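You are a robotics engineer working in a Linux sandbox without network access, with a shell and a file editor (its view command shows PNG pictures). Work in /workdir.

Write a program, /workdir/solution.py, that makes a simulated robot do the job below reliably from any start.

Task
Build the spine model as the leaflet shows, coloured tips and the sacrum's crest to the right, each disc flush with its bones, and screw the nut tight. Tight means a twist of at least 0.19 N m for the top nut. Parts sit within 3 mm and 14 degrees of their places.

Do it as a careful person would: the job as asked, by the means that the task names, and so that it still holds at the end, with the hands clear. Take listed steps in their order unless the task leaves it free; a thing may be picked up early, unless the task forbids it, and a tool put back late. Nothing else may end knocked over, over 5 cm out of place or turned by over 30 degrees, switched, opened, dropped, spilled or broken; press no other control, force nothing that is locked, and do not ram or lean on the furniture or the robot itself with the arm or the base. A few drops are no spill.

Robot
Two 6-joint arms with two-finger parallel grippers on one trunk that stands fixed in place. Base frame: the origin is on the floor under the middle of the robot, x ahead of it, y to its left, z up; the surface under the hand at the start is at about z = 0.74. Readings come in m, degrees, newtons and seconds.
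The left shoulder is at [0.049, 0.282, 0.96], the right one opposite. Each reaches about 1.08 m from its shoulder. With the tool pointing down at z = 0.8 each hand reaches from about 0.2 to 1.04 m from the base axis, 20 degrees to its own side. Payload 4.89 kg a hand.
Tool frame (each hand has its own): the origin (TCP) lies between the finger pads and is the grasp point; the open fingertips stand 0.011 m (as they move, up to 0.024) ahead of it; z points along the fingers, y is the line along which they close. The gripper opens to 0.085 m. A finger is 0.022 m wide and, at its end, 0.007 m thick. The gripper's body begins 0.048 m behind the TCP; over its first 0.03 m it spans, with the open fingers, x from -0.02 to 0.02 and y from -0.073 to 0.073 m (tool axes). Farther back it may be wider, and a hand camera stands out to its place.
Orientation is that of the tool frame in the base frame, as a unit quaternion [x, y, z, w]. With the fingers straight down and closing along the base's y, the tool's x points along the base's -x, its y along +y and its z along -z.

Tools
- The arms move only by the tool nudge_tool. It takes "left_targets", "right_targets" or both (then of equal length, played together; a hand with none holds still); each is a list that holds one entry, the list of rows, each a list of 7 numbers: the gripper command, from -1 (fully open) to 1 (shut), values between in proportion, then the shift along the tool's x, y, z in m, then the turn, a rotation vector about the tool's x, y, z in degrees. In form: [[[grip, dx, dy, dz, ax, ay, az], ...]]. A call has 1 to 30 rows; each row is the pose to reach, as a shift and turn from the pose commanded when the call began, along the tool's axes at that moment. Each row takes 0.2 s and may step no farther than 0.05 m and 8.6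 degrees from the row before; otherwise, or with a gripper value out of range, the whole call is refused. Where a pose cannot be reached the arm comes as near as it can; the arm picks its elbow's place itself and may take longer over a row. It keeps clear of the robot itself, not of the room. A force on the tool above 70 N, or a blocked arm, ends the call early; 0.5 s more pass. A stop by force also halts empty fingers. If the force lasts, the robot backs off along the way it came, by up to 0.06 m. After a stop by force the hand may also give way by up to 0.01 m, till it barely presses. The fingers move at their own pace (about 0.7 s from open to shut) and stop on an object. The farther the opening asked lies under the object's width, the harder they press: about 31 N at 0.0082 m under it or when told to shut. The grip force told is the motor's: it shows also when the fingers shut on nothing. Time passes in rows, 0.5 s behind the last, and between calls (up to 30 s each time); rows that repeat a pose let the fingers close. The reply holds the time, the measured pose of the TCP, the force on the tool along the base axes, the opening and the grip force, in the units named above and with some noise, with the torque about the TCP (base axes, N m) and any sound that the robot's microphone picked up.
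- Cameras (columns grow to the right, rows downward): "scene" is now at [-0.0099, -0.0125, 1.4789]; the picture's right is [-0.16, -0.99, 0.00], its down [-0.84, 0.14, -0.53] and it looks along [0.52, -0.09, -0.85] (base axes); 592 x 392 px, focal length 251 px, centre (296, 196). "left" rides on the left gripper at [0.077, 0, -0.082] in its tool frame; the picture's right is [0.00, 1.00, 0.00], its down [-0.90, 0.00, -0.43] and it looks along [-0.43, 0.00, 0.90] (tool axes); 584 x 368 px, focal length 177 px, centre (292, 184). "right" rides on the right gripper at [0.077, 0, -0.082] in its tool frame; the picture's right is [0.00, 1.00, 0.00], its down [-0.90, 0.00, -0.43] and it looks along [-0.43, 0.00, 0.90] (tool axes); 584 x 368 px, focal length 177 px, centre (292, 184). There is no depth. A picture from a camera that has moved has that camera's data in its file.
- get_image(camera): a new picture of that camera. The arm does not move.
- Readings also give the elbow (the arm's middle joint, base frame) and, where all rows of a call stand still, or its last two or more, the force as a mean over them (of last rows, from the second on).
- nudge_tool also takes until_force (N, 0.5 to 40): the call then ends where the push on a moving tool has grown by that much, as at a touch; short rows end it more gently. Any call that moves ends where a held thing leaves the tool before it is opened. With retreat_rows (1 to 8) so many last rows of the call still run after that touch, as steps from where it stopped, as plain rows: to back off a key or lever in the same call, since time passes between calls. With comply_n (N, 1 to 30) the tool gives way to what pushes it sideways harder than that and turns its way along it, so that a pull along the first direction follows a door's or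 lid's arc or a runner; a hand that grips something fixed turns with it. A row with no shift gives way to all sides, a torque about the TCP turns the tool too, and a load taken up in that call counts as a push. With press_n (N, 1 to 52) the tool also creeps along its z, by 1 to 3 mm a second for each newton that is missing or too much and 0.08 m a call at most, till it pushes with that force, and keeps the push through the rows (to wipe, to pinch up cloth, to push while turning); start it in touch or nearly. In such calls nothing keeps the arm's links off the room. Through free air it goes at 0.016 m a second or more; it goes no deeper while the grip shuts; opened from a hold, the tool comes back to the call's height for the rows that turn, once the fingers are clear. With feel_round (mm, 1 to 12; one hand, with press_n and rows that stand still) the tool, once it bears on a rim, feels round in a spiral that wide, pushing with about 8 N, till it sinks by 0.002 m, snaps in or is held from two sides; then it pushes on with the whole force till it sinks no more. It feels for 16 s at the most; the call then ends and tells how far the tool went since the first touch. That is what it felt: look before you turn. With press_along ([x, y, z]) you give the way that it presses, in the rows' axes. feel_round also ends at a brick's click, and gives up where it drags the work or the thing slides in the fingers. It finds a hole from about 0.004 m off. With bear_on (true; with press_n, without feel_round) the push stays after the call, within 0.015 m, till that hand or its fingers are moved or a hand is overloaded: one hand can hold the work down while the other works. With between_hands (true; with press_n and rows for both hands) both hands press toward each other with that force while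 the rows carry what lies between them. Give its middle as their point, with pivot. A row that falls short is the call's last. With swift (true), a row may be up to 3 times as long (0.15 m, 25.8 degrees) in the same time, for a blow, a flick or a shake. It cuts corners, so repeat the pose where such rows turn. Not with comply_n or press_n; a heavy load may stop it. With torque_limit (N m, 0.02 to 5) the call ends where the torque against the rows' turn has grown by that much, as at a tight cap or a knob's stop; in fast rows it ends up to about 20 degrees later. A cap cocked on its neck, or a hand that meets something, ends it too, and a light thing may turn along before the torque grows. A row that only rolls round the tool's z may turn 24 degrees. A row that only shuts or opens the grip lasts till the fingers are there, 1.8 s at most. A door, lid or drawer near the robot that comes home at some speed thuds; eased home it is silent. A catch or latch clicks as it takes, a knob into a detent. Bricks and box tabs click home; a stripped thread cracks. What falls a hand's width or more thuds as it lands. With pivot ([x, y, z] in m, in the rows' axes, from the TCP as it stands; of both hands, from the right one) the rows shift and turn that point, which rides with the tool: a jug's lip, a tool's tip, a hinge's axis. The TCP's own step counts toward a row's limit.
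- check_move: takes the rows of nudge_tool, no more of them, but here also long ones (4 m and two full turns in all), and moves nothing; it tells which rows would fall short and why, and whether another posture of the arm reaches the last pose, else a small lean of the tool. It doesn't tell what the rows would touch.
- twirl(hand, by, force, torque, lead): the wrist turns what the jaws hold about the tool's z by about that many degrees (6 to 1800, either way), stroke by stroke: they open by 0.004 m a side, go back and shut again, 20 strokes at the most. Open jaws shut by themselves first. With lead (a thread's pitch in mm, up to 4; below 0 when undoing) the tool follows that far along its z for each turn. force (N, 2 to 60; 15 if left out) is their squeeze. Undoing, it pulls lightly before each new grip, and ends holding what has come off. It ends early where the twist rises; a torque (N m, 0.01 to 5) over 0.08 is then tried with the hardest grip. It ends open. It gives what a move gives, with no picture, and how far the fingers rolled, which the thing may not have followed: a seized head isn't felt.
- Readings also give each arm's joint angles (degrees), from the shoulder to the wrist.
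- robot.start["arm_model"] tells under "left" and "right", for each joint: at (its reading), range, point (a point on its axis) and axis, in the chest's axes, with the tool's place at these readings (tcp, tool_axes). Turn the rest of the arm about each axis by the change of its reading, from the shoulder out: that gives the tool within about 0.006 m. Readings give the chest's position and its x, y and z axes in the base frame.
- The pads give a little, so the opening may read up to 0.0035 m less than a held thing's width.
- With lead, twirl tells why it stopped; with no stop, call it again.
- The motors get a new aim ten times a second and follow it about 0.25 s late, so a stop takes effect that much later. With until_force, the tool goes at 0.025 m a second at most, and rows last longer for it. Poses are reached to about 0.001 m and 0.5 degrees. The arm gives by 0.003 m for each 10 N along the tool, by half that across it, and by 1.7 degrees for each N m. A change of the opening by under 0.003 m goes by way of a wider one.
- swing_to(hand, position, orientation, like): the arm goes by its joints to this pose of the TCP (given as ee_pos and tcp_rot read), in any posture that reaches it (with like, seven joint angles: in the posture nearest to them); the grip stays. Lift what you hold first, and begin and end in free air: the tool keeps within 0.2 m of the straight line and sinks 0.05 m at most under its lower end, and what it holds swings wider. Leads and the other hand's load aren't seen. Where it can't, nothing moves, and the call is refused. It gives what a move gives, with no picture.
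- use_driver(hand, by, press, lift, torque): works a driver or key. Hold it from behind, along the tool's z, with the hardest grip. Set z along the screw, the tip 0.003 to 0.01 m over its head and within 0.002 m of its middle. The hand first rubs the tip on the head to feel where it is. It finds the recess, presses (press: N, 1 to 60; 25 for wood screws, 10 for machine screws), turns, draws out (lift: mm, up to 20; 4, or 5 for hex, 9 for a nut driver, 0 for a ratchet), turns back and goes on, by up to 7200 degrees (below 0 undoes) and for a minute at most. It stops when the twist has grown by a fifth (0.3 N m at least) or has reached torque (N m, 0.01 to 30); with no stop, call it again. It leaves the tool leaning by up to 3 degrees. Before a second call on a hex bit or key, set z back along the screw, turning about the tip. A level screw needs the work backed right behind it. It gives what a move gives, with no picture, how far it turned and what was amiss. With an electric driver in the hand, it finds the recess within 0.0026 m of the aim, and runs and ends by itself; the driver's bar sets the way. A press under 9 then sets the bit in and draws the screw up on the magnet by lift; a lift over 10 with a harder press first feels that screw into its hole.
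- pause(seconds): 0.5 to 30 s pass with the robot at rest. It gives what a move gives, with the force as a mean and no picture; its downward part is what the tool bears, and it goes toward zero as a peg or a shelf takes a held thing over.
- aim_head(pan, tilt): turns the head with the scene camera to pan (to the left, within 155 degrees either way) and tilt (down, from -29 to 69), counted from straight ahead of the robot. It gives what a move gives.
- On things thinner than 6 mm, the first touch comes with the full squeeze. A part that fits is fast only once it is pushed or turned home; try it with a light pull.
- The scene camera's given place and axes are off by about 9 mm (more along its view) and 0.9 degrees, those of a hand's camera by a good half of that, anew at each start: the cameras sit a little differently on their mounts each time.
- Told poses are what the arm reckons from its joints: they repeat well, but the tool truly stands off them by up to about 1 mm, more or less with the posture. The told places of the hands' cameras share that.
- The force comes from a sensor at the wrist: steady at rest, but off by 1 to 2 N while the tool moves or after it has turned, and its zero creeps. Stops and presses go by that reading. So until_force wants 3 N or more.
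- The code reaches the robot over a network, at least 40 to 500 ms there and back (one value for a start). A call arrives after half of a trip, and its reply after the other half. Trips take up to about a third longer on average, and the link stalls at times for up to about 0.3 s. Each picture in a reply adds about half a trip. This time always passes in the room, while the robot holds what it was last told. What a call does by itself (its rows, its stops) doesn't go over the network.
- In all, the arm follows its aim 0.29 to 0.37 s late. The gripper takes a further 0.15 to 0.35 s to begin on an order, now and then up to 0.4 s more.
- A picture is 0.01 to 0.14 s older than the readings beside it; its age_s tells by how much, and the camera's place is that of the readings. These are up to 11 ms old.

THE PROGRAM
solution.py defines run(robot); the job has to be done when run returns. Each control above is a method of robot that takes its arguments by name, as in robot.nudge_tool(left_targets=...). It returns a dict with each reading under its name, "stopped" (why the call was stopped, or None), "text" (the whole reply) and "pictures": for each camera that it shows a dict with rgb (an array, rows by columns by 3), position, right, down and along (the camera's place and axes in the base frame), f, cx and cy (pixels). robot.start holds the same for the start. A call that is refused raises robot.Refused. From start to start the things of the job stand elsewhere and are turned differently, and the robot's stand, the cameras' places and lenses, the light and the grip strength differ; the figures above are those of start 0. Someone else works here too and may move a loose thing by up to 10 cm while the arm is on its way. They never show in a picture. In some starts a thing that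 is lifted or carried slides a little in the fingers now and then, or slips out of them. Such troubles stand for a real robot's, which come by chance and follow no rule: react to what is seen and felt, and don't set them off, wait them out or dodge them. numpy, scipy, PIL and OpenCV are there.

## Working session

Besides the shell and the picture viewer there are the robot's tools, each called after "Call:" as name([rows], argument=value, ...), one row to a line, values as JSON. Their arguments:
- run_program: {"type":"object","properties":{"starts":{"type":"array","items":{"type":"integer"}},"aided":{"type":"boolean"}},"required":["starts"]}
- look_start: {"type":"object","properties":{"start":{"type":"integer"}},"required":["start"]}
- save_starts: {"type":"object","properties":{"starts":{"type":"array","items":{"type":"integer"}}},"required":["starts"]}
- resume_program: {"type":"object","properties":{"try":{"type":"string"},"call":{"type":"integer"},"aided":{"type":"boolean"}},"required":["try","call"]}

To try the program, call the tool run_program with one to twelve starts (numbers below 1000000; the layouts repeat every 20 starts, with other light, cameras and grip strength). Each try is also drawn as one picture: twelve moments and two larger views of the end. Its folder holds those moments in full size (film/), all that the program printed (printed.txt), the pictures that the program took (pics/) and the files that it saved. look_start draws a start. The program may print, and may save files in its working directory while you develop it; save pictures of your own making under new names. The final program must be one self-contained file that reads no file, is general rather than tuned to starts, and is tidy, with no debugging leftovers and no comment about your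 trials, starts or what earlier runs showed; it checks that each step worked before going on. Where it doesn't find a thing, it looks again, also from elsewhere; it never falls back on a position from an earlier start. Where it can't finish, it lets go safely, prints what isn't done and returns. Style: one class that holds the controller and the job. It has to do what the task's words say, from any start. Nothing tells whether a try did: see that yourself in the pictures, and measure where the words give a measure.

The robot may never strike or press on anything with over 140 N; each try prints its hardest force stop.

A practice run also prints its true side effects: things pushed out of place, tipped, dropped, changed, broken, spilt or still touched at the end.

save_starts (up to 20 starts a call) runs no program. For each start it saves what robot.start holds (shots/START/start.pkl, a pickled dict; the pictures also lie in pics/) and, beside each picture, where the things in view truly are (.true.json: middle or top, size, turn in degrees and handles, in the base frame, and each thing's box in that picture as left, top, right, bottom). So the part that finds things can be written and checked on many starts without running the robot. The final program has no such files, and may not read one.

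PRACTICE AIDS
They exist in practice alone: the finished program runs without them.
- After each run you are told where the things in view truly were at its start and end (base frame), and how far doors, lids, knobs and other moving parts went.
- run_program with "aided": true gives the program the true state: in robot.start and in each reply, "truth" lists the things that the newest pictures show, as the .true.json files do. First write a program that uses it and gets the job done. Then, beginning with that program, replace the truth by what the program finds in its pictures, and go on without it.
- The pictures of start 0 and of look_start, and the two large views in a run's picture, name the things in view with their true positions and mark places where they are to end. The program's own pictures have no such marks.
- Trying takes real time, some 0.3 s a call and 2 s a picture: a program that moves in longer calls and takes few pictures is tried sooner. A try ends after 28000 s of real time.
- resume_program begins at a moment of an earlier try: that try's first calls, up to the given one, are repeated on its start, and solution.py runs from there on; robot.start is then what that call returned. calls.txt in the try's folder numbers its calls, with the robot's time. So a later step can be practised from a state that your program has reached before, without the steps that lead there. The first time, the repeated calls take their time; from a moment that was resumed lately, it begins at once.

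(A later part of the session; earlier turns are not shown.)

View /tmp/m.png

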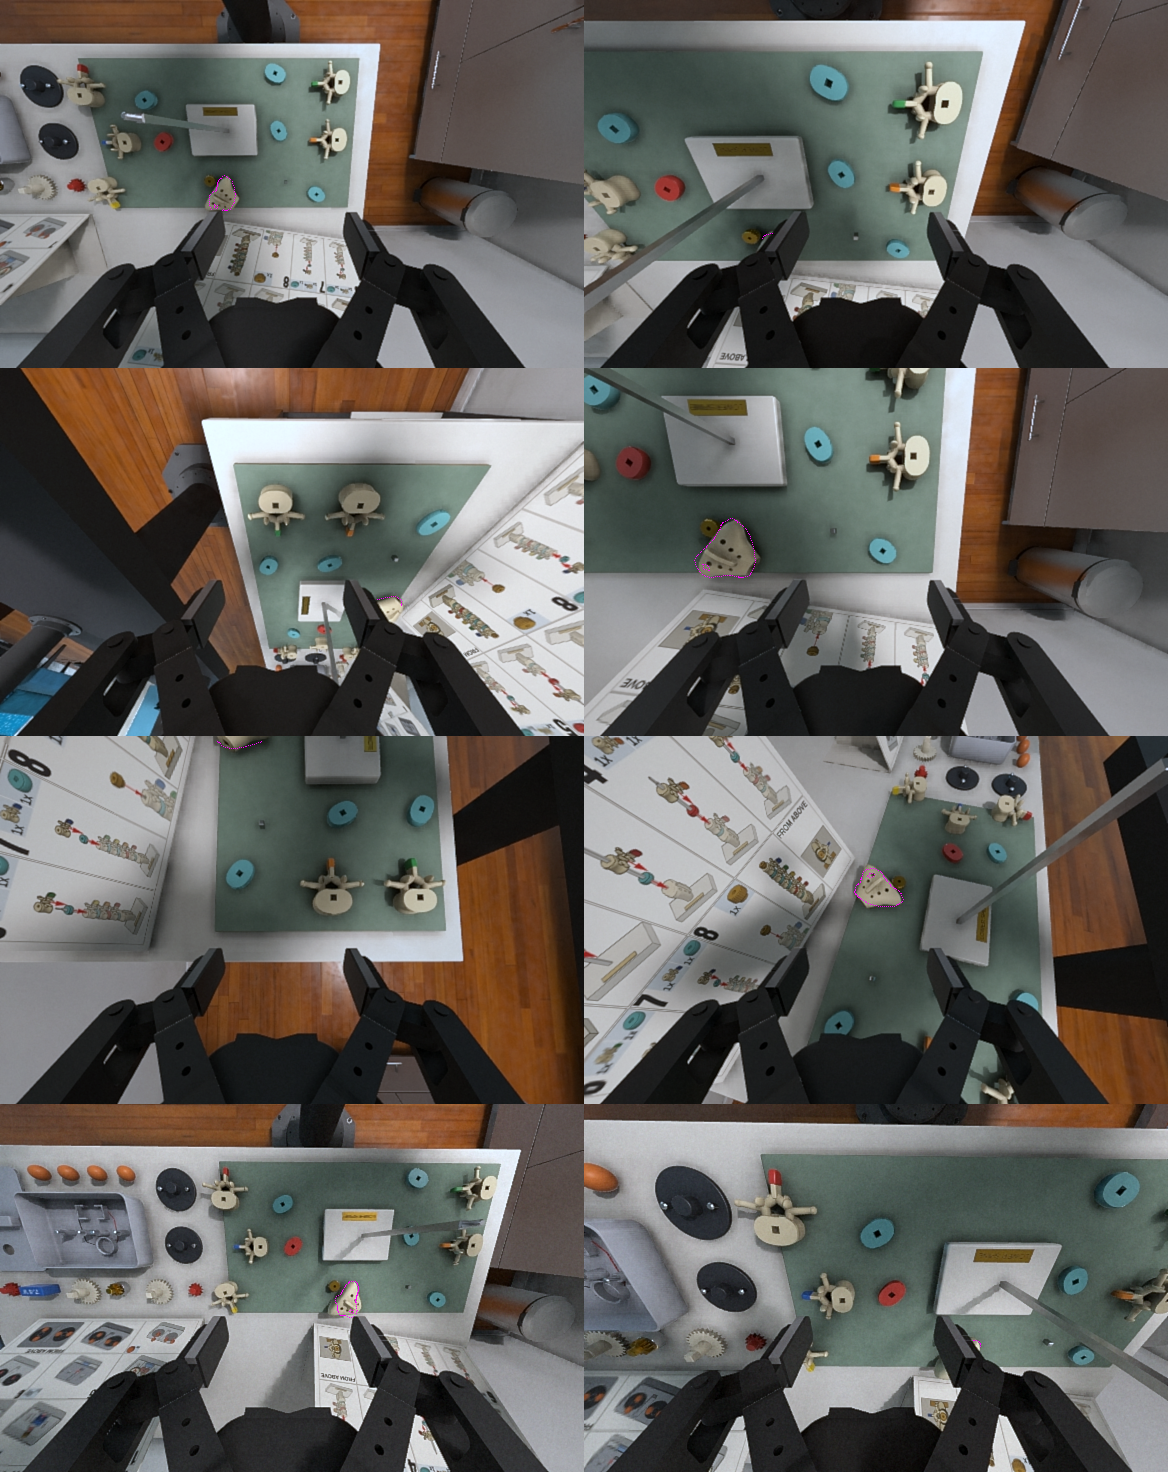

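```bash
cd /workdir && wc -l src/*.py && cat src/a_geometry.py src/b_shapes.py
```

```text
  120 src/a_geometry.py
  302 src/b_shapes.py
  183 src/c_vision.py
  169 src/d_search.py
  712 src/e_builder.py
   21 src/z_debug.py
 1507 total
"""Builds the lower spine model on its rod stand and tightens the top nut.

Things are found by their colours and then measured by fitting their outlines to the hand cameras'
pictures.  Poses are 4 x 4 matrices in metres; the shapes are written down in millimetres.
"""
import re
from collections import Counter
from contextlib import suppress
from functools import lru_cache
from itertools import islice, product
from types import SimpleNamespace as Record

import cv2
import numpy as np
from scipy.spatial import ConvexHull, cKDTree
from scipy.spatial.transform import Rotation

MM = 0.001
UP = np.array([0.0, 0.0, 1.0])


# ---------------------------------------------------------------------------------- geometry

def shift(*offset):
    pose = np.eye(4)
    pose[:3, 3] = np.ravel(offset)
    return pose


def spin(degrees):
    """The turn by a rotation vector."""
    pose = np.eye(4)
    pose[:3, :3] = cv2.Rodrigues(np.radians(np.array(degrees, float)))[0]
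    return pose


def turn(axis, degrees):
    return spin(np.eye(3)["xyz".index(axis)] * degrees)


def lying(tilt, side):
    """The turn that tilts a thing so that its side in this direction comes up."""
    return turn("y", -tilt) @ turn("z", -side)


def turn_of(pose):
    return Rotation.from_matrix(pose[:3, :3]).as_rotvec(degrees=True)


def at(pose, position):
    """The same orientation at another position."""
    pose = pose.copy()
    pose[:3, 3] = position
    return pose


def inverse(pose):
    return np.linalg.inv(pose)


def apply(pose, points):
    return points @ pose[:3, :3].T + pose[:3, 3]


def length(vectors):
    return np.linalg.norm(vectors, axis=-1)


def tilt_of(pose):
    return np.degrees(np.arccos(np.clip(pose[2, 2], -1, 1)))


def yaw_of(pose):
    return np.degrees(np.arctan2(pose[1, 0] - pose[0, 1], pose[0, 0] + pose[1, 1]))


def levelled(pose, height):
    return at(turn("z", yaw_of(pose)), [pose[0, 3], pose[1, 3], height])


def apart(first, second):
    """How far two hand poses differ, heights aside, in metres."""
    return length((first - second)[:2, 3]) + 0.1 * length((first - second)[:3, :3].ravel())


def paced(poses):
    """Thins a dense row of poses out to steps that the arm takes in one row each."""
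    poses = np.array(poses)
    steps = np.diff(poses, axis=0)
    turns = np.degrees(length(steps[:, :3, :3].reshape(-1, 9)) / np.sqrt(2))
    sizes = np.maximum(length(steps[:, :3, 3]) / 0.047, turns / 8.3)
    if sizes.sum() < 0.01:
        return []
    kept, run = [], 0.0
    for pose, size in zip(poses, sizes):
        if run + size > 1:
            kept.append(pose)
            run = 0.0
        run += size
    return kept + [poses[-1]] * 2


def grid(*axes):
    return np.stack(np.meshgrid(*axes, indexing="ij"), -1).astype(float)


def points_of(*axes):
    return grid(*axes).reshape(-1, len(axes))


def box_round(points):
    return np.array([points.min(0), points.max(0)])


def box_gap(boxes, points):
    """The least distance from any point to any box, below zero inside."""
    beyond = np.maximum(boxes[:, :1] - points, points - boxes[:, 1:])
    return (length(beyond.clip(0)) + beyond.max(-1).clip(None, 0)).min(initial=1.0)


# ------------------------------------------------------------------------------ arms and hands

SIDES = {"left": 1, "right": -1}
SHOULDER = np.array([0.06, 0.42, 0.96])
UPPER_ARM, FOREARM, WRIST_OFFSET, WRIST_LINK, HAND_LENGTH = 0.425, 0.392, 0.134, 0.1, 0.242
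JOINT_RANGES = np.array([[-165, -90, 14, -60, 20, -170], [165, 107, 158, 268, 160, 170]])
DOWN = np.diag([-1.0, 1.0, -1.0, 1.0])
PARKED = {"left": at(DOWN, [0.53, 0.58, 1.15]), "right": at(DOWN, [0.45, -0.72, 1.15])}
WIDE_OPEN = 0.085
LENS = np.array([0.077, 0.0, -0.082])
CAMERA = shift(0.080, 0, -0.100) @ turn("y", -25.5)
CAMERA_BOX = np.array([[[-13, -13, -13], [13, 13, 13]]]) * MM


def leaning(heading, lean):
    """Fingers down, then swung towards the heading by the lean, which brings the camera on top."""
    return turn("z", heading + 180) @ turn("y", lean) @ DOWN


def fingertip(width):
    """How far the fingertips stand ahead of the tool's origin at an opening."""
    return np.sqrt(0.05715 ** 2 - (width / 2 - 0.0049) ** 2) - 0.0327


@lru_cache(None)
def hand_boxes(width):
    tip, y = fingertip(width) / MM, width / 2 / MM
    finger = np.array([[[-11, y, tip - 38], [11, y + 7, tip]],
                       [[-8, y, tip - 38], [8, y + 13, tip - 8]],
                       [[-20, y, -74], [20, y + 16, tip - 38]],
                       [[-14, y, -100], [14, y + 31, tip - 45]],
                       [[-14, y, -100], [14, 63 + y / 4, tip - 76]]])
    body = [[[-20, -38, -74], [20, 38, -48]], [[-30, -38, -100], [30, 38, -74]],
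            [[-38, -38, -200], [38, 38, -100]], [[-57, -40, -122], [-30, 40, -84]],
            [[37, -13, -125], [66, 13, -103]]]
    return np.sort(np.r_[finger, finger * [1, -1, 1], body], axis=1) * MM


@lru_cache(None)
def hand_corners(width):
    return np.concatenate([points_of(*np.linspace(*box, 3).T) for box in hand_boxes(width)])


BULGES = np.r_[hand_corners(0)[hand_corners(0)[:, 2] < -0.08], apply(CAMERA, points_of(*CAMERA_BOX[0].T))]


def mirrored(hand, pose):
    flip = np.diag([1.0, SIDES[hand], 1.0, 1.0])
    return flip @ pose @ flip


def joints_for(hand, tool, slack=0):
    """Joint angles of the elbow-up posture, or None where the pose is out of range."""
    tool = mirrored(hand, tool)
    x, y, z = tool[:3, 3] - HAND_LENGTH * tool[:3, 2] - SHOULDER
    radius = np.hypot(x, y)
    if radius < 1.4 * WRIST_OFFSET:
        return None
    pan = -np.arctan2(y, x) - np.arcsin(WRIST_OFFSET / radius)
    rest = turn("z", np.degrees(pan)) @ tool @ DOWN
    pitch = np.arctan2(rest[0, 2], rest[2, 2])
    x = np.sqrt(radius ** 2 - WRIST_OFFSET ** 2) - WRIST_LINK * np.cos(pitch)
    z += WRIST_LINK * np.sin(pitch)
    bend = (x * x + z * z - UPPER_ARM ** 2 - FOREARM ** 2) / (2 * UPPER_ARM * FOREARM)
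    elbow = np.arccos(np.clip(bend, -1, 1))
    lift = np.arctan2(x, z) - np.arctan2(FOREARM * np.sin(elbow), UPPER_ARM + FOREARM * bend)
    joints = np.degrees([pan, lift, elbow, lift + elbow - pitch, np.arccos(rest[1, 2].clip(-1, 1)),
                         np.arctan2(rest[1, 0], rest[1, 1])])
    beyond = np.maximum(JOINT_RANGES[0] - joints, joints - JOINT_RANGES[1])
    return joints if beyond.max() < slack else None


def posture(hand, joints):
    """The tool's pose and the axes of the links, as pairs of end points."""
    pan, lift, elbow, pitch, swivel, roll = joints
    plane = at(turn("z", -pan), SHOULDER)
    across = plane[:3, 1]
    upper, fore, link = ((plane @ turn("y", angle))[:3, 2]
                         for angle in (lift, lift + elbow, lift + elbow - pitch + 90))
    bend = SHOULDER + UPPER_ARM * upper
    first = bend + FOREARM * fore
    second = first - WRIST_OFFSET * across
    third = second + WRIST_LINK * link
    tool = plane @ turn("y", lift + elbow - pitch) @ turn("x", swivel - 90) @ turn("z", roll) @ DOWN
    along = tool[:3, 2]
    links = np.array([[SHOULDER - 0.138 * across, bend - 0.138 * across], [bend, first],
                      [first + 0.025 * across, second], [second - 0.025 * link, third],
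                      [third - 0.025 * along, third + 0.08 * along]])
    return mirrored(hand, at(tool, third + HAND_LENGTH * along)), links * [1, SIDES[hand], 1]


def lifted(hand, pose, height):
    """The pose raised straight towards a height, as far as the arm reaches."""
    while pose[2, 3] < height - MM:
        higher = shift(UP * min(0.02, height - pose[2, 3])) @ pose
        if joints_for(hand, higher) is None:
            break
        pose = higher
    return pose


def sweep(hand, start, goal, straight):
    """Poses at evenly changing joint angles, if wanted with their positions on the straight line."""
    joints = [joints_for(hand, pose, slack=180) for pose in (start, goal)]
    poses = np.array([posture(hand, angles)[0] for angles in np.linspace(*joints, 80)])
    if straight:
        poses[:, :3, 3] = np.linspace(start[:3, 3], goal[:3, 3], 80)
    return poses


@lru_cache(None)
def parked_arm(hand):
    """Points round the arm that waits while the other one works."""
    links = posture(hand, joints_for(hand, PARKED[hand]))[1]
    centres = [*np.linspace(links[:, 0], links[:, 1], 8).reshape(-1, 3), PARKED[hand][:3, 3] + UP * 0.06]
    return np.concatenate([ball(centre, 0.09) for centre in centres])


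def link_gap(links, points):
    spans = links[:, 1:] - links[:, :1]
    arms = points - links[:, :1]
    share = ((arms * spans).sum(-1) / (spans ** 2).sum(-1)).clip(0, 1)
    return length(arms - share[..., None] * spans).min(initial=1.0) - 0.055


# ------------------------------------------------------------------------------------ shapes
# A part's origin is the middle of its hole's lower end; its x axis points to the tip or crest.

def ball(centre, radii, count=40):
    index = np.arange(count) + 0.5
    z = 1 - 2 * index / count
    across = np.sqrt(1 - z * z)
    return centre + np.c_[across * np.cos(2.4 * index), across * np.sin(2.4 * index), z] * radii


def bar(start, end, radius):
    return np.r_[ball(start, radius), ball(end, radius)]


def oval(z, a, b, x=0.0, front=2.0, back=None, count=40):
    angle = np.arange(count) * 2 * np.pi / count
    cos, sin = np.cos(angle), np.sin(angle)
    power = 2 / np.where(cos > 0, back or front, front)
    return np.c_[x + a * np.sign(cos) * abs(cos) ** power, b * np.sign(sin) * abs(sin) ** power,
                 np.full(count, z)]


def oblong(z, a, b, x=0.0, y=0.0, cuts=1):
    corners = np.array([[a, -b], [a, b], [-a, b], [-a, -b], [a, -b]], float) + [x, y]
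    sides = [np.linspace(p, q, cuts, endpoint=False) for p, q in zip(corners, corners[1:])]
    return np.c_[np.concatenate(sides), np.full(4 * cuts, z)]


def loft(rings):
    return [np.r_[lower, upper] for lower, upper in zip(rings, rings[1:])]


def blade(profile, half):
    return np.array([[x, y, z] for x, z in profile for y in (-half, half)], float)


def make_shape(name, layers, marks, **facts):
    """Each layer holds (colour, convex piece) that share an outline; marks are (colour, loop)."""
    vertices = []

    def enter(colour, points):
        first = sum(map(len, vertices))
        vertices.append(points * MM)
        return Record(colour=colour, index=np.arange(first, first + len(points)))

    layers = [[enter(*piece) for piece in layer] for layer in layers]
    marks = [enter(*mark) for mark in marks]
    return Record(name=name, layers=layers, marks=marks, vertices=np.concatenate(vertices), **facts)


def make_part(name, pieces, height, hole, grips, yaws=(0,), rests=()):
    """Adds the skin's points, and probes by colour; the last piece is the one to look out for.

    Yaws are the right turns on the rod, rests the ways it may lie other than upright."""
    low, high = box_round(np.concatenate([piece for _, piece in pieces]))
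    lattice = points_of(*(np.arange(a + 0.1, b, 1.5) for a, b in zip(low, high)))
    faces = [ConvexHull(piece).equations for _, piece in pieces]
    depths = np.array([-(lattice @ face[:, :3].T + face[:, 3]).max(1) for face in faces])
    depth, paint = depths.max(0), np.array([colour for colour, _ in pieces])[depths.argmax(0)]
    skin = lattice[(depth > -0.3) & (depth < 1.2)]
    skin = skin[np.unique(skin // 4, axis=0, return_index=True)[1]] * MM
    chance = np.random.default_rng(0)
    probes = {colour: chance.permutation(lattice[(paint == colour) & (abs(depth - 2) < 1)])[:60] * MM
              for colour, _ in pieces}
    marks = [("hole", hole + [0, 0, height]), ("hole", hole[::-1])]
    return make_shape(name, [pieces], marks, height=height * MM, skin=skin, probes=probes,
                      cue=pieces[-1][0], boxes=np.array([[low, high]]) * MM, grips=grips, yaws=yaws,
                      rests=[lying(*rest) for rest in rests])


def grip(centre, width, heading, lean, depth, off=0.0, cost=0.0, slope=0.0, rest=(0, 0)):
    """A way to hold a part: its centre lies `depth` behind the fingertips and `off` the pads' middle.

    The rest is how the part is put down from this grip: upright, or a step nearer to that."""
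    tool = shift(np.array(centre) * MM) @ turn("y", -slope) @ leaning(heading, lean)
    tool = tool @ shift(off * MM, 0, depth * MM - fingertip(width * MM))
    return Record(tool=tool, width=width * MM, centre=np.array(centre) * MM, lean=lean, cost=cost,
                  rest=lying(*rest))


def righting(width, *steps):
    """Grips across a fallen part, with the camera to either side; leans count from its top to its tip."""
    return [grip([x, 0, z], width, 90 + 90 * side, lean * side, depth, off * side, 1 + tilt / 12, rest=(tilt, 0))
            for x, z, lean, depth, off, tilt in steps for side in (1, -1)]


SQUARE_HOLE = oblong(0, 4.16, 4.16)


def vertebra(colour, a, b, x, span):
    body = loft([oval(z, a * f, b * f, x, 2.2, 2.62)
                 for z, f in [(0, 1), (2.6, 1.05), (13, 0.93), (23.4, 1.05), (26, 1)]])
    side = [bar([-3, 13.8, 15.6], [10.4, 13.8, 15.6], 5), bar([10.4, 13.8, 15.6], [20, 0, 13], 5.1),
            bar([6, 15, 16.3], [9.9, span, 17.2], 3.7), ball([9.9, span, 17.2], 4.6),
            ball([13.9, 15, 21.6], [5.4, 4, 9.4]), ball([18.2, 8.9, 7.4], [4.7, 3.5, 6.1])]
    arch = side + [piece * [1, -1, 1] for piece in side]
    arch.append(blade([(19, 7.1), (32.9, 5), (32.9, 18.6), (19, 19.4)], 2.7))
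    tip = blade([(32.9, 3.4), (44, 3.4), (47, 6.1), (47, 15), (43, 17.8), (32.9, 19.4)], 3.5)
    behind = [x + a, 0, 0]
    pieces = [("bone", piece) for piece in body + [piece + behind for piece in arch]]
    grips = [grip([x, 0, 16], 2.03 * b, 0, lean, 9) for lean in (48, 25, 0, -20)]
    grips += [grip([x, 0, z], 2.03 * b, 180, lean, 8, cost=0.5)
              for lean, z in [(51, 21), (25, 18), (0, 16), (-25, 16)]]
    grips += righting(2.03 * b, (x, 20, 38, 8, 0, 0), (x, 7, 130, 8, 0, 90), (x, 10, 173, 9, 0, 173))
    return make_part(colour + " vertebra", pieces + [(colour, tip + behind)], 26, SQUARE_HOLE, grips,
                     rests=[(90, 0), (173, 0)])


def disc(colour):
    rings = [oval(z, 16.55 - inset, 23.15 - inset, 0, 2.25)
             for z, inset in [(0, 0.95), (1.5, 0), (8.5, 0), (10, 0.95)]]
    grips = [grip([0, 0, 5], width, heading, lean, depth, off, cost)
             for heading, width, cost in [(90, 33, 0), (-90, 33, 0), (0, 46, 2), (180, 46, 2)]
             for lean, depth, off in [(48, 2.7, 8), (25, 2.1, 6), (0, 4, 0), (-25, 2.1, -6)]]
    grips += righting(46, (0, 5, 90, 5, 0, 45))
    return make_part(colour + " disc", [(colour, np.concatenate(rings))], 10, SQUARE_HOLE, grips,
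                     yaws=(0, 180), rests=[(90, 0)])


def sacrum():
    sections = [(0, 13.4, 16.1, 1.9), (14, 13.1, 23.8, 2.7), (28, 13.7, 31.2, 3.4),
                (40, 16, 42.7, 3.3), (45, 18.7, 47.4, 4.4), (53.2, 19.8, 50.2, 2.6),
                (60, 17.3, 42, 0.6)]
    body = loft([oval(*section, 2.08, 2.16) for section in sections])
    crest = blade([(8, 5.4), (20.1, 7.2), (32.2, 29.2), (32.5, 47.5), (26.4, 52.7), (14, 51.6)], 3.5)
    grips = [grip([8.3, 0, 36], 48, heading, lean, 10, slope=5)
             for heading, lean in product((90, -90), (48, 25, 0, -25))]
    grips += [grip([x, 0, z], 7, 180, lean, 0, cost=2)
              for x, z, lean in [(31, 34, 48), (33.5, 31, 25), (35, 24, 0)]]
    grips += righting(7, (25, 36, 85, 0, 0, 82), (27, 34, 130, 0, 0, 82), (35, 50, 180, 0, 0, 180))
    grips += [grip([2, 0, 30], 60, 90 * side, lean * way, 2, cost=cost, slope=90, rest=(tilt, up * side * way))
              for lean, tilt, up, cost in [(80, 88, -45, 10), (32, 75, -148, 18)]
              for side, way in product((1, -1), repeat=2)]
    return make_part("sacrum", [("bone", piece) for piece in body + [crest]], 60, SQUARE_HOLE, grips,
                     rests=[(80, 0), (180, 0), (75, 148), (75, -148)])


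def top_nut():
    collar = np.r_[oval(0, 8, 8), oval(4, 8, 8)]
    wheel = np.concatenate([oval(z, r, r) for z, r in [(4, 12), (5, 12.7), (14, 12.7), (15, 12)]])
    grips = [grip([0, 0, 10], 25.6, heading, lean, 4 - abs(lean) / 15)
             for heading, lean in product(range(0, 360, 45), (0, 25, -25))]
    grips += righting(25.6, (0, 10, 45, 0.5, 0, 0), (0, 10, 135, 0.5, -5, 90), (0, 10, 180, 3.5, 0, 180))
    return make_part("top nut", [("brass", collar), ("brass", wheel)], 15, oval(0, 3.2, 3.2), grips,
                     yaws=range(0, 360, 90), rests=[(90, 0), (180, 0)])


def rod_stand():
    """Its origin lies under the rod, with the x axis to the right as seen from the label."""
    plate = np.concatenate([oblong(z, 74.8 - inset, 55 - inset, 12)
                            for z, inset in [(0, 2), (2.3, 0), (15.7, 0), (18, 2)]])
    rod = loft([oblong(z, 3.95, 3.95) for z in np.linspace(18, 252, 6)])
    rod.append(np.concatenate([oval(z, r, r) for z, r in [(252, 2.8), (269, 2.8), (270, 1.8)]]))
    skin = [oblong(z, 4, 4) for z in np.linspace(18, 270, 64)] + [oblong(17, 75, 55, 12, cuts=30)]
    skin.append(points_of(np.arange(-53, 80, 10), np.arange(-45, 50, 10), [18]))
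    probes = {"white": oblong(18, 68, 45, 12, cuts=12) * MM, "mat": oblong(0, 90, 70, 12, cuts=12) * MM}
    return make_shape("stand", [[("white", plate)], [("any", piece) for piece in rod]],
                      [("any", oblong(18.3, 37.6, 8.9, 12, -40))], skin=np.concatenate(skin) * MM,
                      probes=probes, cue="white", rests=(),
                      boxes=np.array([box_round(plate), box_round(np.concatenate(rod))]) * MM)


TABLE_HEIGHT, BOARD_THICKNESS, BOARD_HALF = 0.74, 0.009, np.array([0.17, 0.3])
PLATE_TOP, SQUARE_TOP, ROD_TOP = 0.018, 0.252, 0.27
BOARD = make_shape("board", [], [("mat", oblong(-1.6, *BOARD_HALF / MM, cuts=20))])
BOARD_PEG = np.concatenate([oblong(z, 4, 4, 100, 140) for z in (4, 8, 12)]) * MM
STAND = rod_stand()
SACRUM, TEAL_DISC, NUT = sacrum(), disc("teal"), top_nut()
LEAFLET = [SACRUM,
           TEAL_DISC, vertebra("red", 16.85, 25.1, -1.7, 42.4),
           disc("red"), vertebra("orange", 16.4, 23.95, -4.7, 39.6),
           TEAL_DISC, vertebra("yellow", 16.0, 22.85, -5.6, 43.8),
           TEAL_DISC, vertebra("green", 15.3, 21.9, -3.7, 37.9),
           TEAL_DISC, vertebra("blue", 14.8, 20.4, 0.3, 33.6),
           NUT]
```

```bash
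cd /workdir && cat src/c_vision.py src/d_search.py
```

```text
# ------------------------------------------------------------------------------------ vision

# Hue and its spread in degrees, least and most saturation.
PAINTS = {"mat": (150, 25, 0.11, 0.25), "teal": (188, 12, 0.3, 0.6), "bone": (48, 22, 0.13, 0.33),
          "brass": (45, 10, 0.58, 1), "red": (3, 10, 0.42, 1), "orange": (27, 8, 0.5, 1),
          "yellow": (51, 8, 0.5, 1), "green": (131, 15, 0.4, 1), "blue": (220, 12, 0.45, 1),
          "white": (0, 1000, 0, 0.05)}
MAT_TINT = np.array([0.856, 1.0, 0.93])


def likeness(rgb, colour):
    """How well white-balanced pixels match a paint, from 0 to 1."""
    hue, spread, least, most = PAINTS[colour]
    h, s, v = cv2.split(cv2.cvtColor(np.maximum(rgb, 0), cv2.COLOR_RGB2HSV))
    off = (((h - hue + 180) % 360 - 180) / spread) ** 4
    off += (np.maximum(least - s, 0) / (0.3 * least + 1e-6)) ** 2
    off += (np.maximum(s - most, 0) / 0.06) ** 2
    return np.exp(-np.minimum(off, 30)) * np.clip(v / 15 - 1, 0, 1)


def eye(view):
    return view.told @ view.mount.pose


def project(view, points):
    """Pixels and camera coordinates of points in the base frame."""
    seen = apply(inverse(eye(view)), points)
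    return seen[..., :2] / np.maximum(seen[..., 2:], MM) * view.focal + view.centre, seen


def sample(image, pixels, kind=cv2.INTER_LINEAR):
    return cv2.remap(image, np.float32(pixels), None, kind)


def framed(view, pixels, margin=4):
    rows, columns = view.rgb.shape[:2]
    return ((pixels > margin) & (pixels < [columns - 1 - margin, rows - 1 - margin])).all(-1)


def unhidden(view, points, thing=None):
    """Which points no box of the view's screens hides: the hand's, and other things' than this one."""
    free = np.ones(len(points), bool)
    for shape, pose, boxes in view.screens:
        if thing and shape is thing.shape and length((thing.pose - pose)[:3, 3]) < 0.03:
            continue
        origin = apply(inverse(pose), eye(view)[:3, 3])
        rays = apply(inverse(pose), points) - origin + 1e-9
        steps = (boxes - origin)[:, :, None] / rays
        enter, leave = steps.min(1).max(-1), steps.max(1).min(-1)
        free &= ~((enter.clip(0) < leave) & ((leave if shape else enter) < 1)).any(0)
    return free


def outline(view, thing, coarse=False):
    """Points of the thing's visible outline and marks, with their normals in the picture.

    A coarse outline keeps to the first layer."""
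    shape, spacing = thing.shape, 6.0 if thing.shape is BOARD else 2.0
    points = apply(thing.pose, shape.vertices)
    pixels, seen = project(view, points)
    ahead = seen[:, 2] > 0.02
    if not (ahead & framed(view, pixels)).any():
        return None
    found = []
    for layer in shape.layers[:1 if coarse else None] + [shape.marks]:
        loops = []
        for piece in layer:
            index = piece.index
            if layer is shape.marks:
                a, b, c = seen[index[np.arange(3) * len(index) // 3]]
                normal = np.cross(b - a, c - a)
                if -normal @ a > (0.4 if piece.colour == "hole" else 0) * length(normal) * length(a):
                    loops.append((piece.colour, index[::-1]))
            elif ahead[index].all():
                hull = cv2.convexHull(np.float32(pixels[index]), returnPoints=False)
                loops.append((piece.colour, index[hull[:, 0]]))
        if not loops:
            continue
        first = np.concatenate([loop for _, loop in loops])
        second = np.concatenate([np.roll(loop, -1) for _, loop in loops])
        colours = np.concatenate([[colour] * len(loop) for colour, loop in loops])
        sides = pixels[second] - pixels[first]
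        sizes = length(sides) * (ahead[first] & ahead[second])
        ends = np.cumsum(sizes)
        marks = np.arange(spacing / 2, ends[-1], spacing)
        side = np.searchsorted(ends, marks)
        share = 1 - ((ends[side] - marks) / sizes[side])[:, None]
        first, second = first[side], second[side]
        spots = pixels[first] + sides[side] * share
        normals = sides[side, ::-1] / sizes[side, None] * [1, -1]
        share = share * seen[first, 2:] / (share * seen[first, 2:] + (1 - share) * seen[second, 2:])
        places = points[first] * (1 - share) + points[second] * share
        keep = framed(view, spots)
        if layer is not shape.marks and keep.any():
            corner = spots[keep].min(0) - 4
            mask = np.zeros(np.int32((spots[keep].max(0) + 4 - corner) * 3)[::-1], np.uint8)
            for _, loop in loops:
                cv2.fillConvexPoly(mask, np.int32((pixels[loop] - corner) * 48), 1, shift=4)
            for step in (0.5, 2.5):
                column, row = np.int32((spots + normals * step - corner)[keep] * 3 + 0.5).T
                keep[keep] = mask[row, column] == 0
        keep[keep] = unhidden(view, places[keep], thing)
        found.append((places[keep], spots[keep], normals[keep], colours[side][keep]))
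    if sum(len(places) for places, *_ in found) < 8:
        return None
    places, spots, normals, colours = map(np.concatenate, zip(*found))
    return Record(places=places, spots=spots, normals=normals, colours=colours)


def find_edges(view, line, reach):
    """The offset in pixels from each outline point to the best edge near it, and its weight."""
    steps = np.arange(-reach - 2, reach + 2.01, 0.25)
    across = line.spots[:, None] + line.normals[:, None] * steps[:, None]
    along = line.normals[:, None, ::-1] * [1, -1]
    profile = sum(sample(view.rgb, across + along * k, cv2.INTER_CUBIC) for k in (-0.7, 0, 0.7)) / 3
    bright = profile.max(2)
    contrast = length(profile[:, 10:-4] - profile[:, 4:-10]) / (bright[:, 7:-7] + 30)
    suits = np.ones_like(contrast)
    for colour in set(line.colours) - {"any"}:
        rows = line.colours == colour
        if colour == "hole":
            suits[rows] = abs(3 - 3 * bright[rows, :-14] / (bright[rows, 14:].clip(0) + 1)).clip(0, 1)
        else:
            like = likeness(profile[rows], colour)
            suits[rows] = (0.3 + 0.7 * like[:, :-14]) * (1 - 0.6 * like[:, 14:])
    peaks = (contrast[:, 1:-1] >= contrast[:, 2:]) & (contrast[:, 1:-1] >= contrast[:, :-2])
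    merit = (contrast ** 2 / (contrast ** 2 + 0.12 ** 2) * suits)[:, 1:-1] * peaks
    steps = steps[8:-8]
    best = (merit * np.sqrt(contrast[:, 1:-1]) * np.exp(-0.5 * (steps / reach) ** 2)).argmax(1)
    rows = np.arange(len(best))
    before, peak, after = (contrast[rows, best + k] for k in range(3))
    fine = np.clip((before - after) / np.minimum(before - 2 * peak + after, -1e-9), -1, 1)
    return steps[best] + fine / 8, merit[rows, best]


def fit(views, freedoms, reaches=(4, 3, 2, 1.5, 1.5)):
    """Moves things and camera mounts till the outlines meet the edges in the pictures.

    Each freedom is (thing or mount, how far it may be off in mm and degrees): along and about the
    base's axes for a thing, the camera's for a mount."""
    stiffness = 1 / np.concatenate([np.array(spread, float) for _, spread in freedoms]) ** 2
    moved = np.zeros(len(stiffness))
    slots = {id(item): np.arange(6 * k, 6 * k + 6) for k, (item, _) in enumerate(freedoms)}
    things = [item for item, _ in freedoms if hasattr(item, "shape")]
    for reach in reaches:
        matrix, pull = np.diag(stiffness), -stiffness * moved
        for view, thing in product(views, things):
            line = outline(view, thing, coarse=reach > 4)
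            if line is None:
                continue
            offsets, weights = find_edges(view, line, reach)
            weights = weights / (1 + (4 * offsets / reach) ** 2) / 0.7 ** 2
            seen = project(view, line.places)[1]
            slope = np.c_[line.normals, -(line.normals * seen[:, :2]).sum(1) / seen[:, 2]]
            slope *= view.focal / seen[:, 2:]
            blocks = [(thing, slope @ eye(view)[:3, :3].T, line.places - thing.pose[:3, 3])]
            if id(view.mount) in slots:
                blocks.append((view.mount, -slope, seen))
            rates = np.hstack([np.c_[g * MM, np.radians(np.cross(arm, g))] for _, g, arm in blocks])
            slot = np.concatenate([slots[id(item)] for item, _, _ in blocks])
            matrix[np.ix_(slot, slot)] += rates.T * weights @ rates
            pull[slot] += rates.T @ (weights * offsets)
        change = np.linalg.solve(matrix, pull)
        moved += change
        for item, _ in freedoms:
            step = change[slots[id(item)]]
            item.pose = at(spin(step[3:]) @ item.pose, item.pose[:3, 3] + step[:3] * MM)


def support(views, thing):
    """How much of the thing's outline and hole lies on edges, and how many points of it are seen."""
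    rim, hole = [], []
    for view in views:
        line = outline(view, thing)
        if line is not None:
            offsets, weights = find_edges(view, line, 3)
            votes = np.minimum(weights * 2, 1) * np.exp(-(offsets / 1.2) ** 2)
            rim.extend(votes[line.colours != "hole"])
            hole.extend(votes[line.colours == "hole"])
    weight = 0.3 * len(rim) / max(len(hole), 8)
    return (sum(rim) + weight * sum(hole)) / max(len(rim) + weight * len(hole), 1), len(rim)


def thing_at(shape, pose):
    return Record(shape=shape, pose=pose, doubted=False)


def read_at(view, image, points):
    """An image's values where points show in the view, and which of them the hand leaves in sight."""
    pixels, seen = project(view, points)
    shown = sample(view.sight, pixels) * (seen[..., 2] > 0.02)
    return sample(image, pixels) * shown, shown


def painted(views, colour, points):
    """How well points match a paint, on average over the views that show them."""
    total, count = 0.0, 0.3
    for view in views:
        if colour not in view.maps:
            view.maps[colour] = likeness(cv2.GaussianBlur(view.rgb, (0, 0), 0.7), colour)
        values, shown = read_at(view, view.maps[colour], points)
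        total, count = total + values, count + shown
    return np.float32(total / count)


def paint_match(views, shape, poses):
    """How well the shape's colours show at each of many poses."""
    scores = [painted(views, colour, probes @ poses[:, :3, :3].swapaxes(1, 2) + poses[:, None, :3, 3])
              for colour, probes in shape.probes.items()]
    return np.prod([score.mean(1) for score in scores], axis=0) ** (1 / len(scores))


def develop(view):
    view.rgb = np.float32(view.raw * (1.0 if view.mount.gain is None else view.mount.gain))
    view.maps = {}


def balance(views, board=None):
    """Sets one camera's white balance by the mat, or without a board by the table's brightest parts."""
    if board:
        points = apply(board.pose, grid(*(np.arange(0.03 - half, half - 0.03, 0.01) for half in BOARD_HALF), [0]))
    else:
        points = grid(np.arange(0.2, 1, 0.01), np.arange(-0.7, 0.7, 0.01), [TABLE_HEIGHT])
    colours = []
    for view in views:
        channels = [read_at(view, channel, points[:, :, 0]) for channel in cv2.split(cv2.blur(np.float32(view.raw), (3, 3)))]
        colours.extend(np.stack([values[shown > 0.99] + 1 for values, shown in channels], 1))
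    if not colours:
        return
    colours = np.array(colours)
    if not board:
        colours = colours[colours.min(1) >= np.percentile(colours.min(1), 88)]
    for view in views:
        view.mount.gain = (MAT_TINT if board else 1) / np.median(colours / colours[:, 1:2], axis=0)
        develop(view)


def overlap(part, other):
    """Whether the middle of one thing lies well inside the other."""
    middle = apply(inverse(other.pose) @ part.pose, part.shape.skin.mean(0))
    return length(middle - other.shape.skin.mean(0)) < 0.02


def is_gone(views, thing):
    """Whether the views show the thing's place well, but not the thing."""
    score, count = support(views, thing)
    if count < (150 if thing.shape is STAND else 40) or score >= 0.3:
        return False
    copy = thing_at(thing.shape, thing.pose)
    fit(views, [(copy, (1, 1, 0.5, 0.05, 0.05, 1))], (3, 2))
    return support(views, copy)[0] < 0.3


def find_board(views):
    """The pose at which the green mat fills most of the board's oblong, and that share."""
    step, best = 0.005, (0.0, None)
    plan = grid(np.arange(0, 1.2, step), np.arange(-0.9, 0.9, step), [TABLE_HEIGHT + BOARD_THICKNESS])
    for yaw in range(-24, 25, 3):
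        points = apply(turn("z", yaw), plan[:, :, 0])
        cover = cv2.blur(painted(views, "mat", points), np.int32(2 * BOARD_HALF[::-1] / step))
        cover = cv2.GaussianBlur(cover, (0, 0), 2)
        peak = np.unravel_index(cover.argmax(), cover.shape)
        if cover[peak] > best[0]:
            best = cover[peak], at(turn("z", yaw), points[peak])
    return best


def find_leaflet(views, board, aside):
    """Points on a leaflet that leans behind the board: on the plane where the views' print agrees."""
    greys = [np.log(view.rgb.mean(2) + 5) for view in views]
    prints = [np.tanh(8 * (cv2.GaussianBlur(grey, (0, 0), 1.2) - cv2.GaussianBlur(grey, (0, 0), 3)))
              for grey in greys]

    def agreement(pose, half):
        patch = apply(pose, grid([0], np.arange(-half, half, 0.004), np.arange(0.01, 0.2, 0.004))[0])
        seen = [read_at(view, image, patch)[0] for view, image in zip(views, prints)]
        return (sum(seen) ** 2 - sum(image ** 2 for image in seen)).sum()

    planes = (board.pose @ shift(x, aside, -BOARD_THICKNESS) @ turn("z", yaw) @ turn("y", 25)
              for x, yaw in product(np.arange(0.16, 0.31, 0.004), range(-15, 16, 3)))
    plane = max(planes, key=lambda pose: agreement(pose, 0.11))
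    plane = max((plane @ shift(0, y, 0) for y in np.arange(-0.15, 0.15, 0.01)), key=lambda pose: agreement(pose, 0.2))
    return apply(plane, points_of([0], np.linspace(-0.24, 0.24, 33), np.arange(0, 0.3, 0.014)))


def spot(views, shape, board, rests, least=0.4):
    """Rough poses of the shape: one for each likely blob of its telling colour."""
    step, chance = 0.003, np.random.default_rng(0)
    cue = shape.probes[shape.cue]
    middle, size = cue.mean(0), cue.std(0)[:2].mean() / step
    plan = apply(board.pose, grid(np.arange(-0.3, 0.33, step), np.arange(-0.55, 0.45, step), [0])[:, :, 0])
    for rest in rests:
        points = plan + UP * (apply(rest, middle)[2] - apply(rest, shape.vertices)[:, 2].min())
        cover = painted(views, shape.cue, points)
        blobs = cv2.GaussianBlur(cover, (0, 0), size) - cv2.GaussianBlur(cover, (0, 0), 2.5 * size)
        peaks = (blobs == cv2.dilate(blobs, np.ones((9, 9)))) & (blobs > 0.06)
        for place in points[peaks][np.argsort(-blobs[peaks])[:8]]:
            poses = np.array([at(turn("z", yaw) @ rest, place) for yaw in range(0, 360, 10)])
            for scale in (1, 1, 0.7, 0.5, 0.3, 0):
                scores = paint_match(views, shape, poses @ shift(-middle))
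                best = poses[scores.argmax()]
                if scores.max() < 0.25:
                    break
                noise = chance.normal(size=(120, 6)) * scale * [4, 4, 2, 4, 4, 8]
                noise[0] = 0
                poses = np.array([at(spin(n[3:]) @ best, best[:3, 3] + n[:3] * MM) for n in noise])
            if scores.max() > least:
                yield best @ shift(-middle)


FREE = (5, 5, 5, 10, 10, 10)
FLAT = (8, 8, 0.1, 0.05, 0.05, 10)
UNTILTED = (2, 2, 1, 0.02, 0.02, 2)


def floor_under(board, points):
    on_board = (abs(apply(inverse(board.pose), points)[:, :2]) < BOARD_HALF + MM).all(1)
    return board.pose[2, 3] - BOARD_THICKNESS * ~on_board


def measure(views, shape, rough, board):
    """Fits the shape from a rough pose, both lying flat and tilted, and keeps the likelier fit."""
    flat = levelled(rough, floor_under(board, rough[None, :3, 3])[0])
    middle = shift(shape.probes[shape.cue].mean(0))
    tries = [(flat, FLAT)] if tilt_of(rough) < 40 else []
    if shape in (SACRUM, STAND):
        tries.append((flat @ middle @ turn("z", 180) @ inverse(middle), FLAT))
    fits = []

    def attempt(pose, spread, wide=shape is STAND):
        thing = thing_at(shape, pose)
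        fit(views, [(thing, spread)], (10, 8, 8, 6, 5, 5, 3, 2, 1.5) if wide else (5, 4, 3, 3, 2, 1.5))
        points = apply(thing.pose, shape.vertices)
        floor = floor_under(board, points)
        sunk = max(floor.min() - points[:, 2].min() - MM, 0)
        doubt = 0 if spread is FLAT else 0.03 if np.ptp(floor) else 0.08
        thing.score = support(views, thing)[0] - doubt - 30 * sunk
        fits.append(thing)

    for pose, spread in tries:
        attempt(pose, spread)
    if shape is not STAND:
        for pose in [rough] + [thing.pose for thing in fits]:
            attempt(pose, FREE)
        reached = 0.18
        while reached + 0.02 < max(thing.score for thing in fits) < 0.5:
            best = max(fits, key=lambda thing: thing.score)
            reached = best.score
            attempt(best.pose, FREE, wide=True)
    return max(fits, key=lambda thing: thing.score)
```

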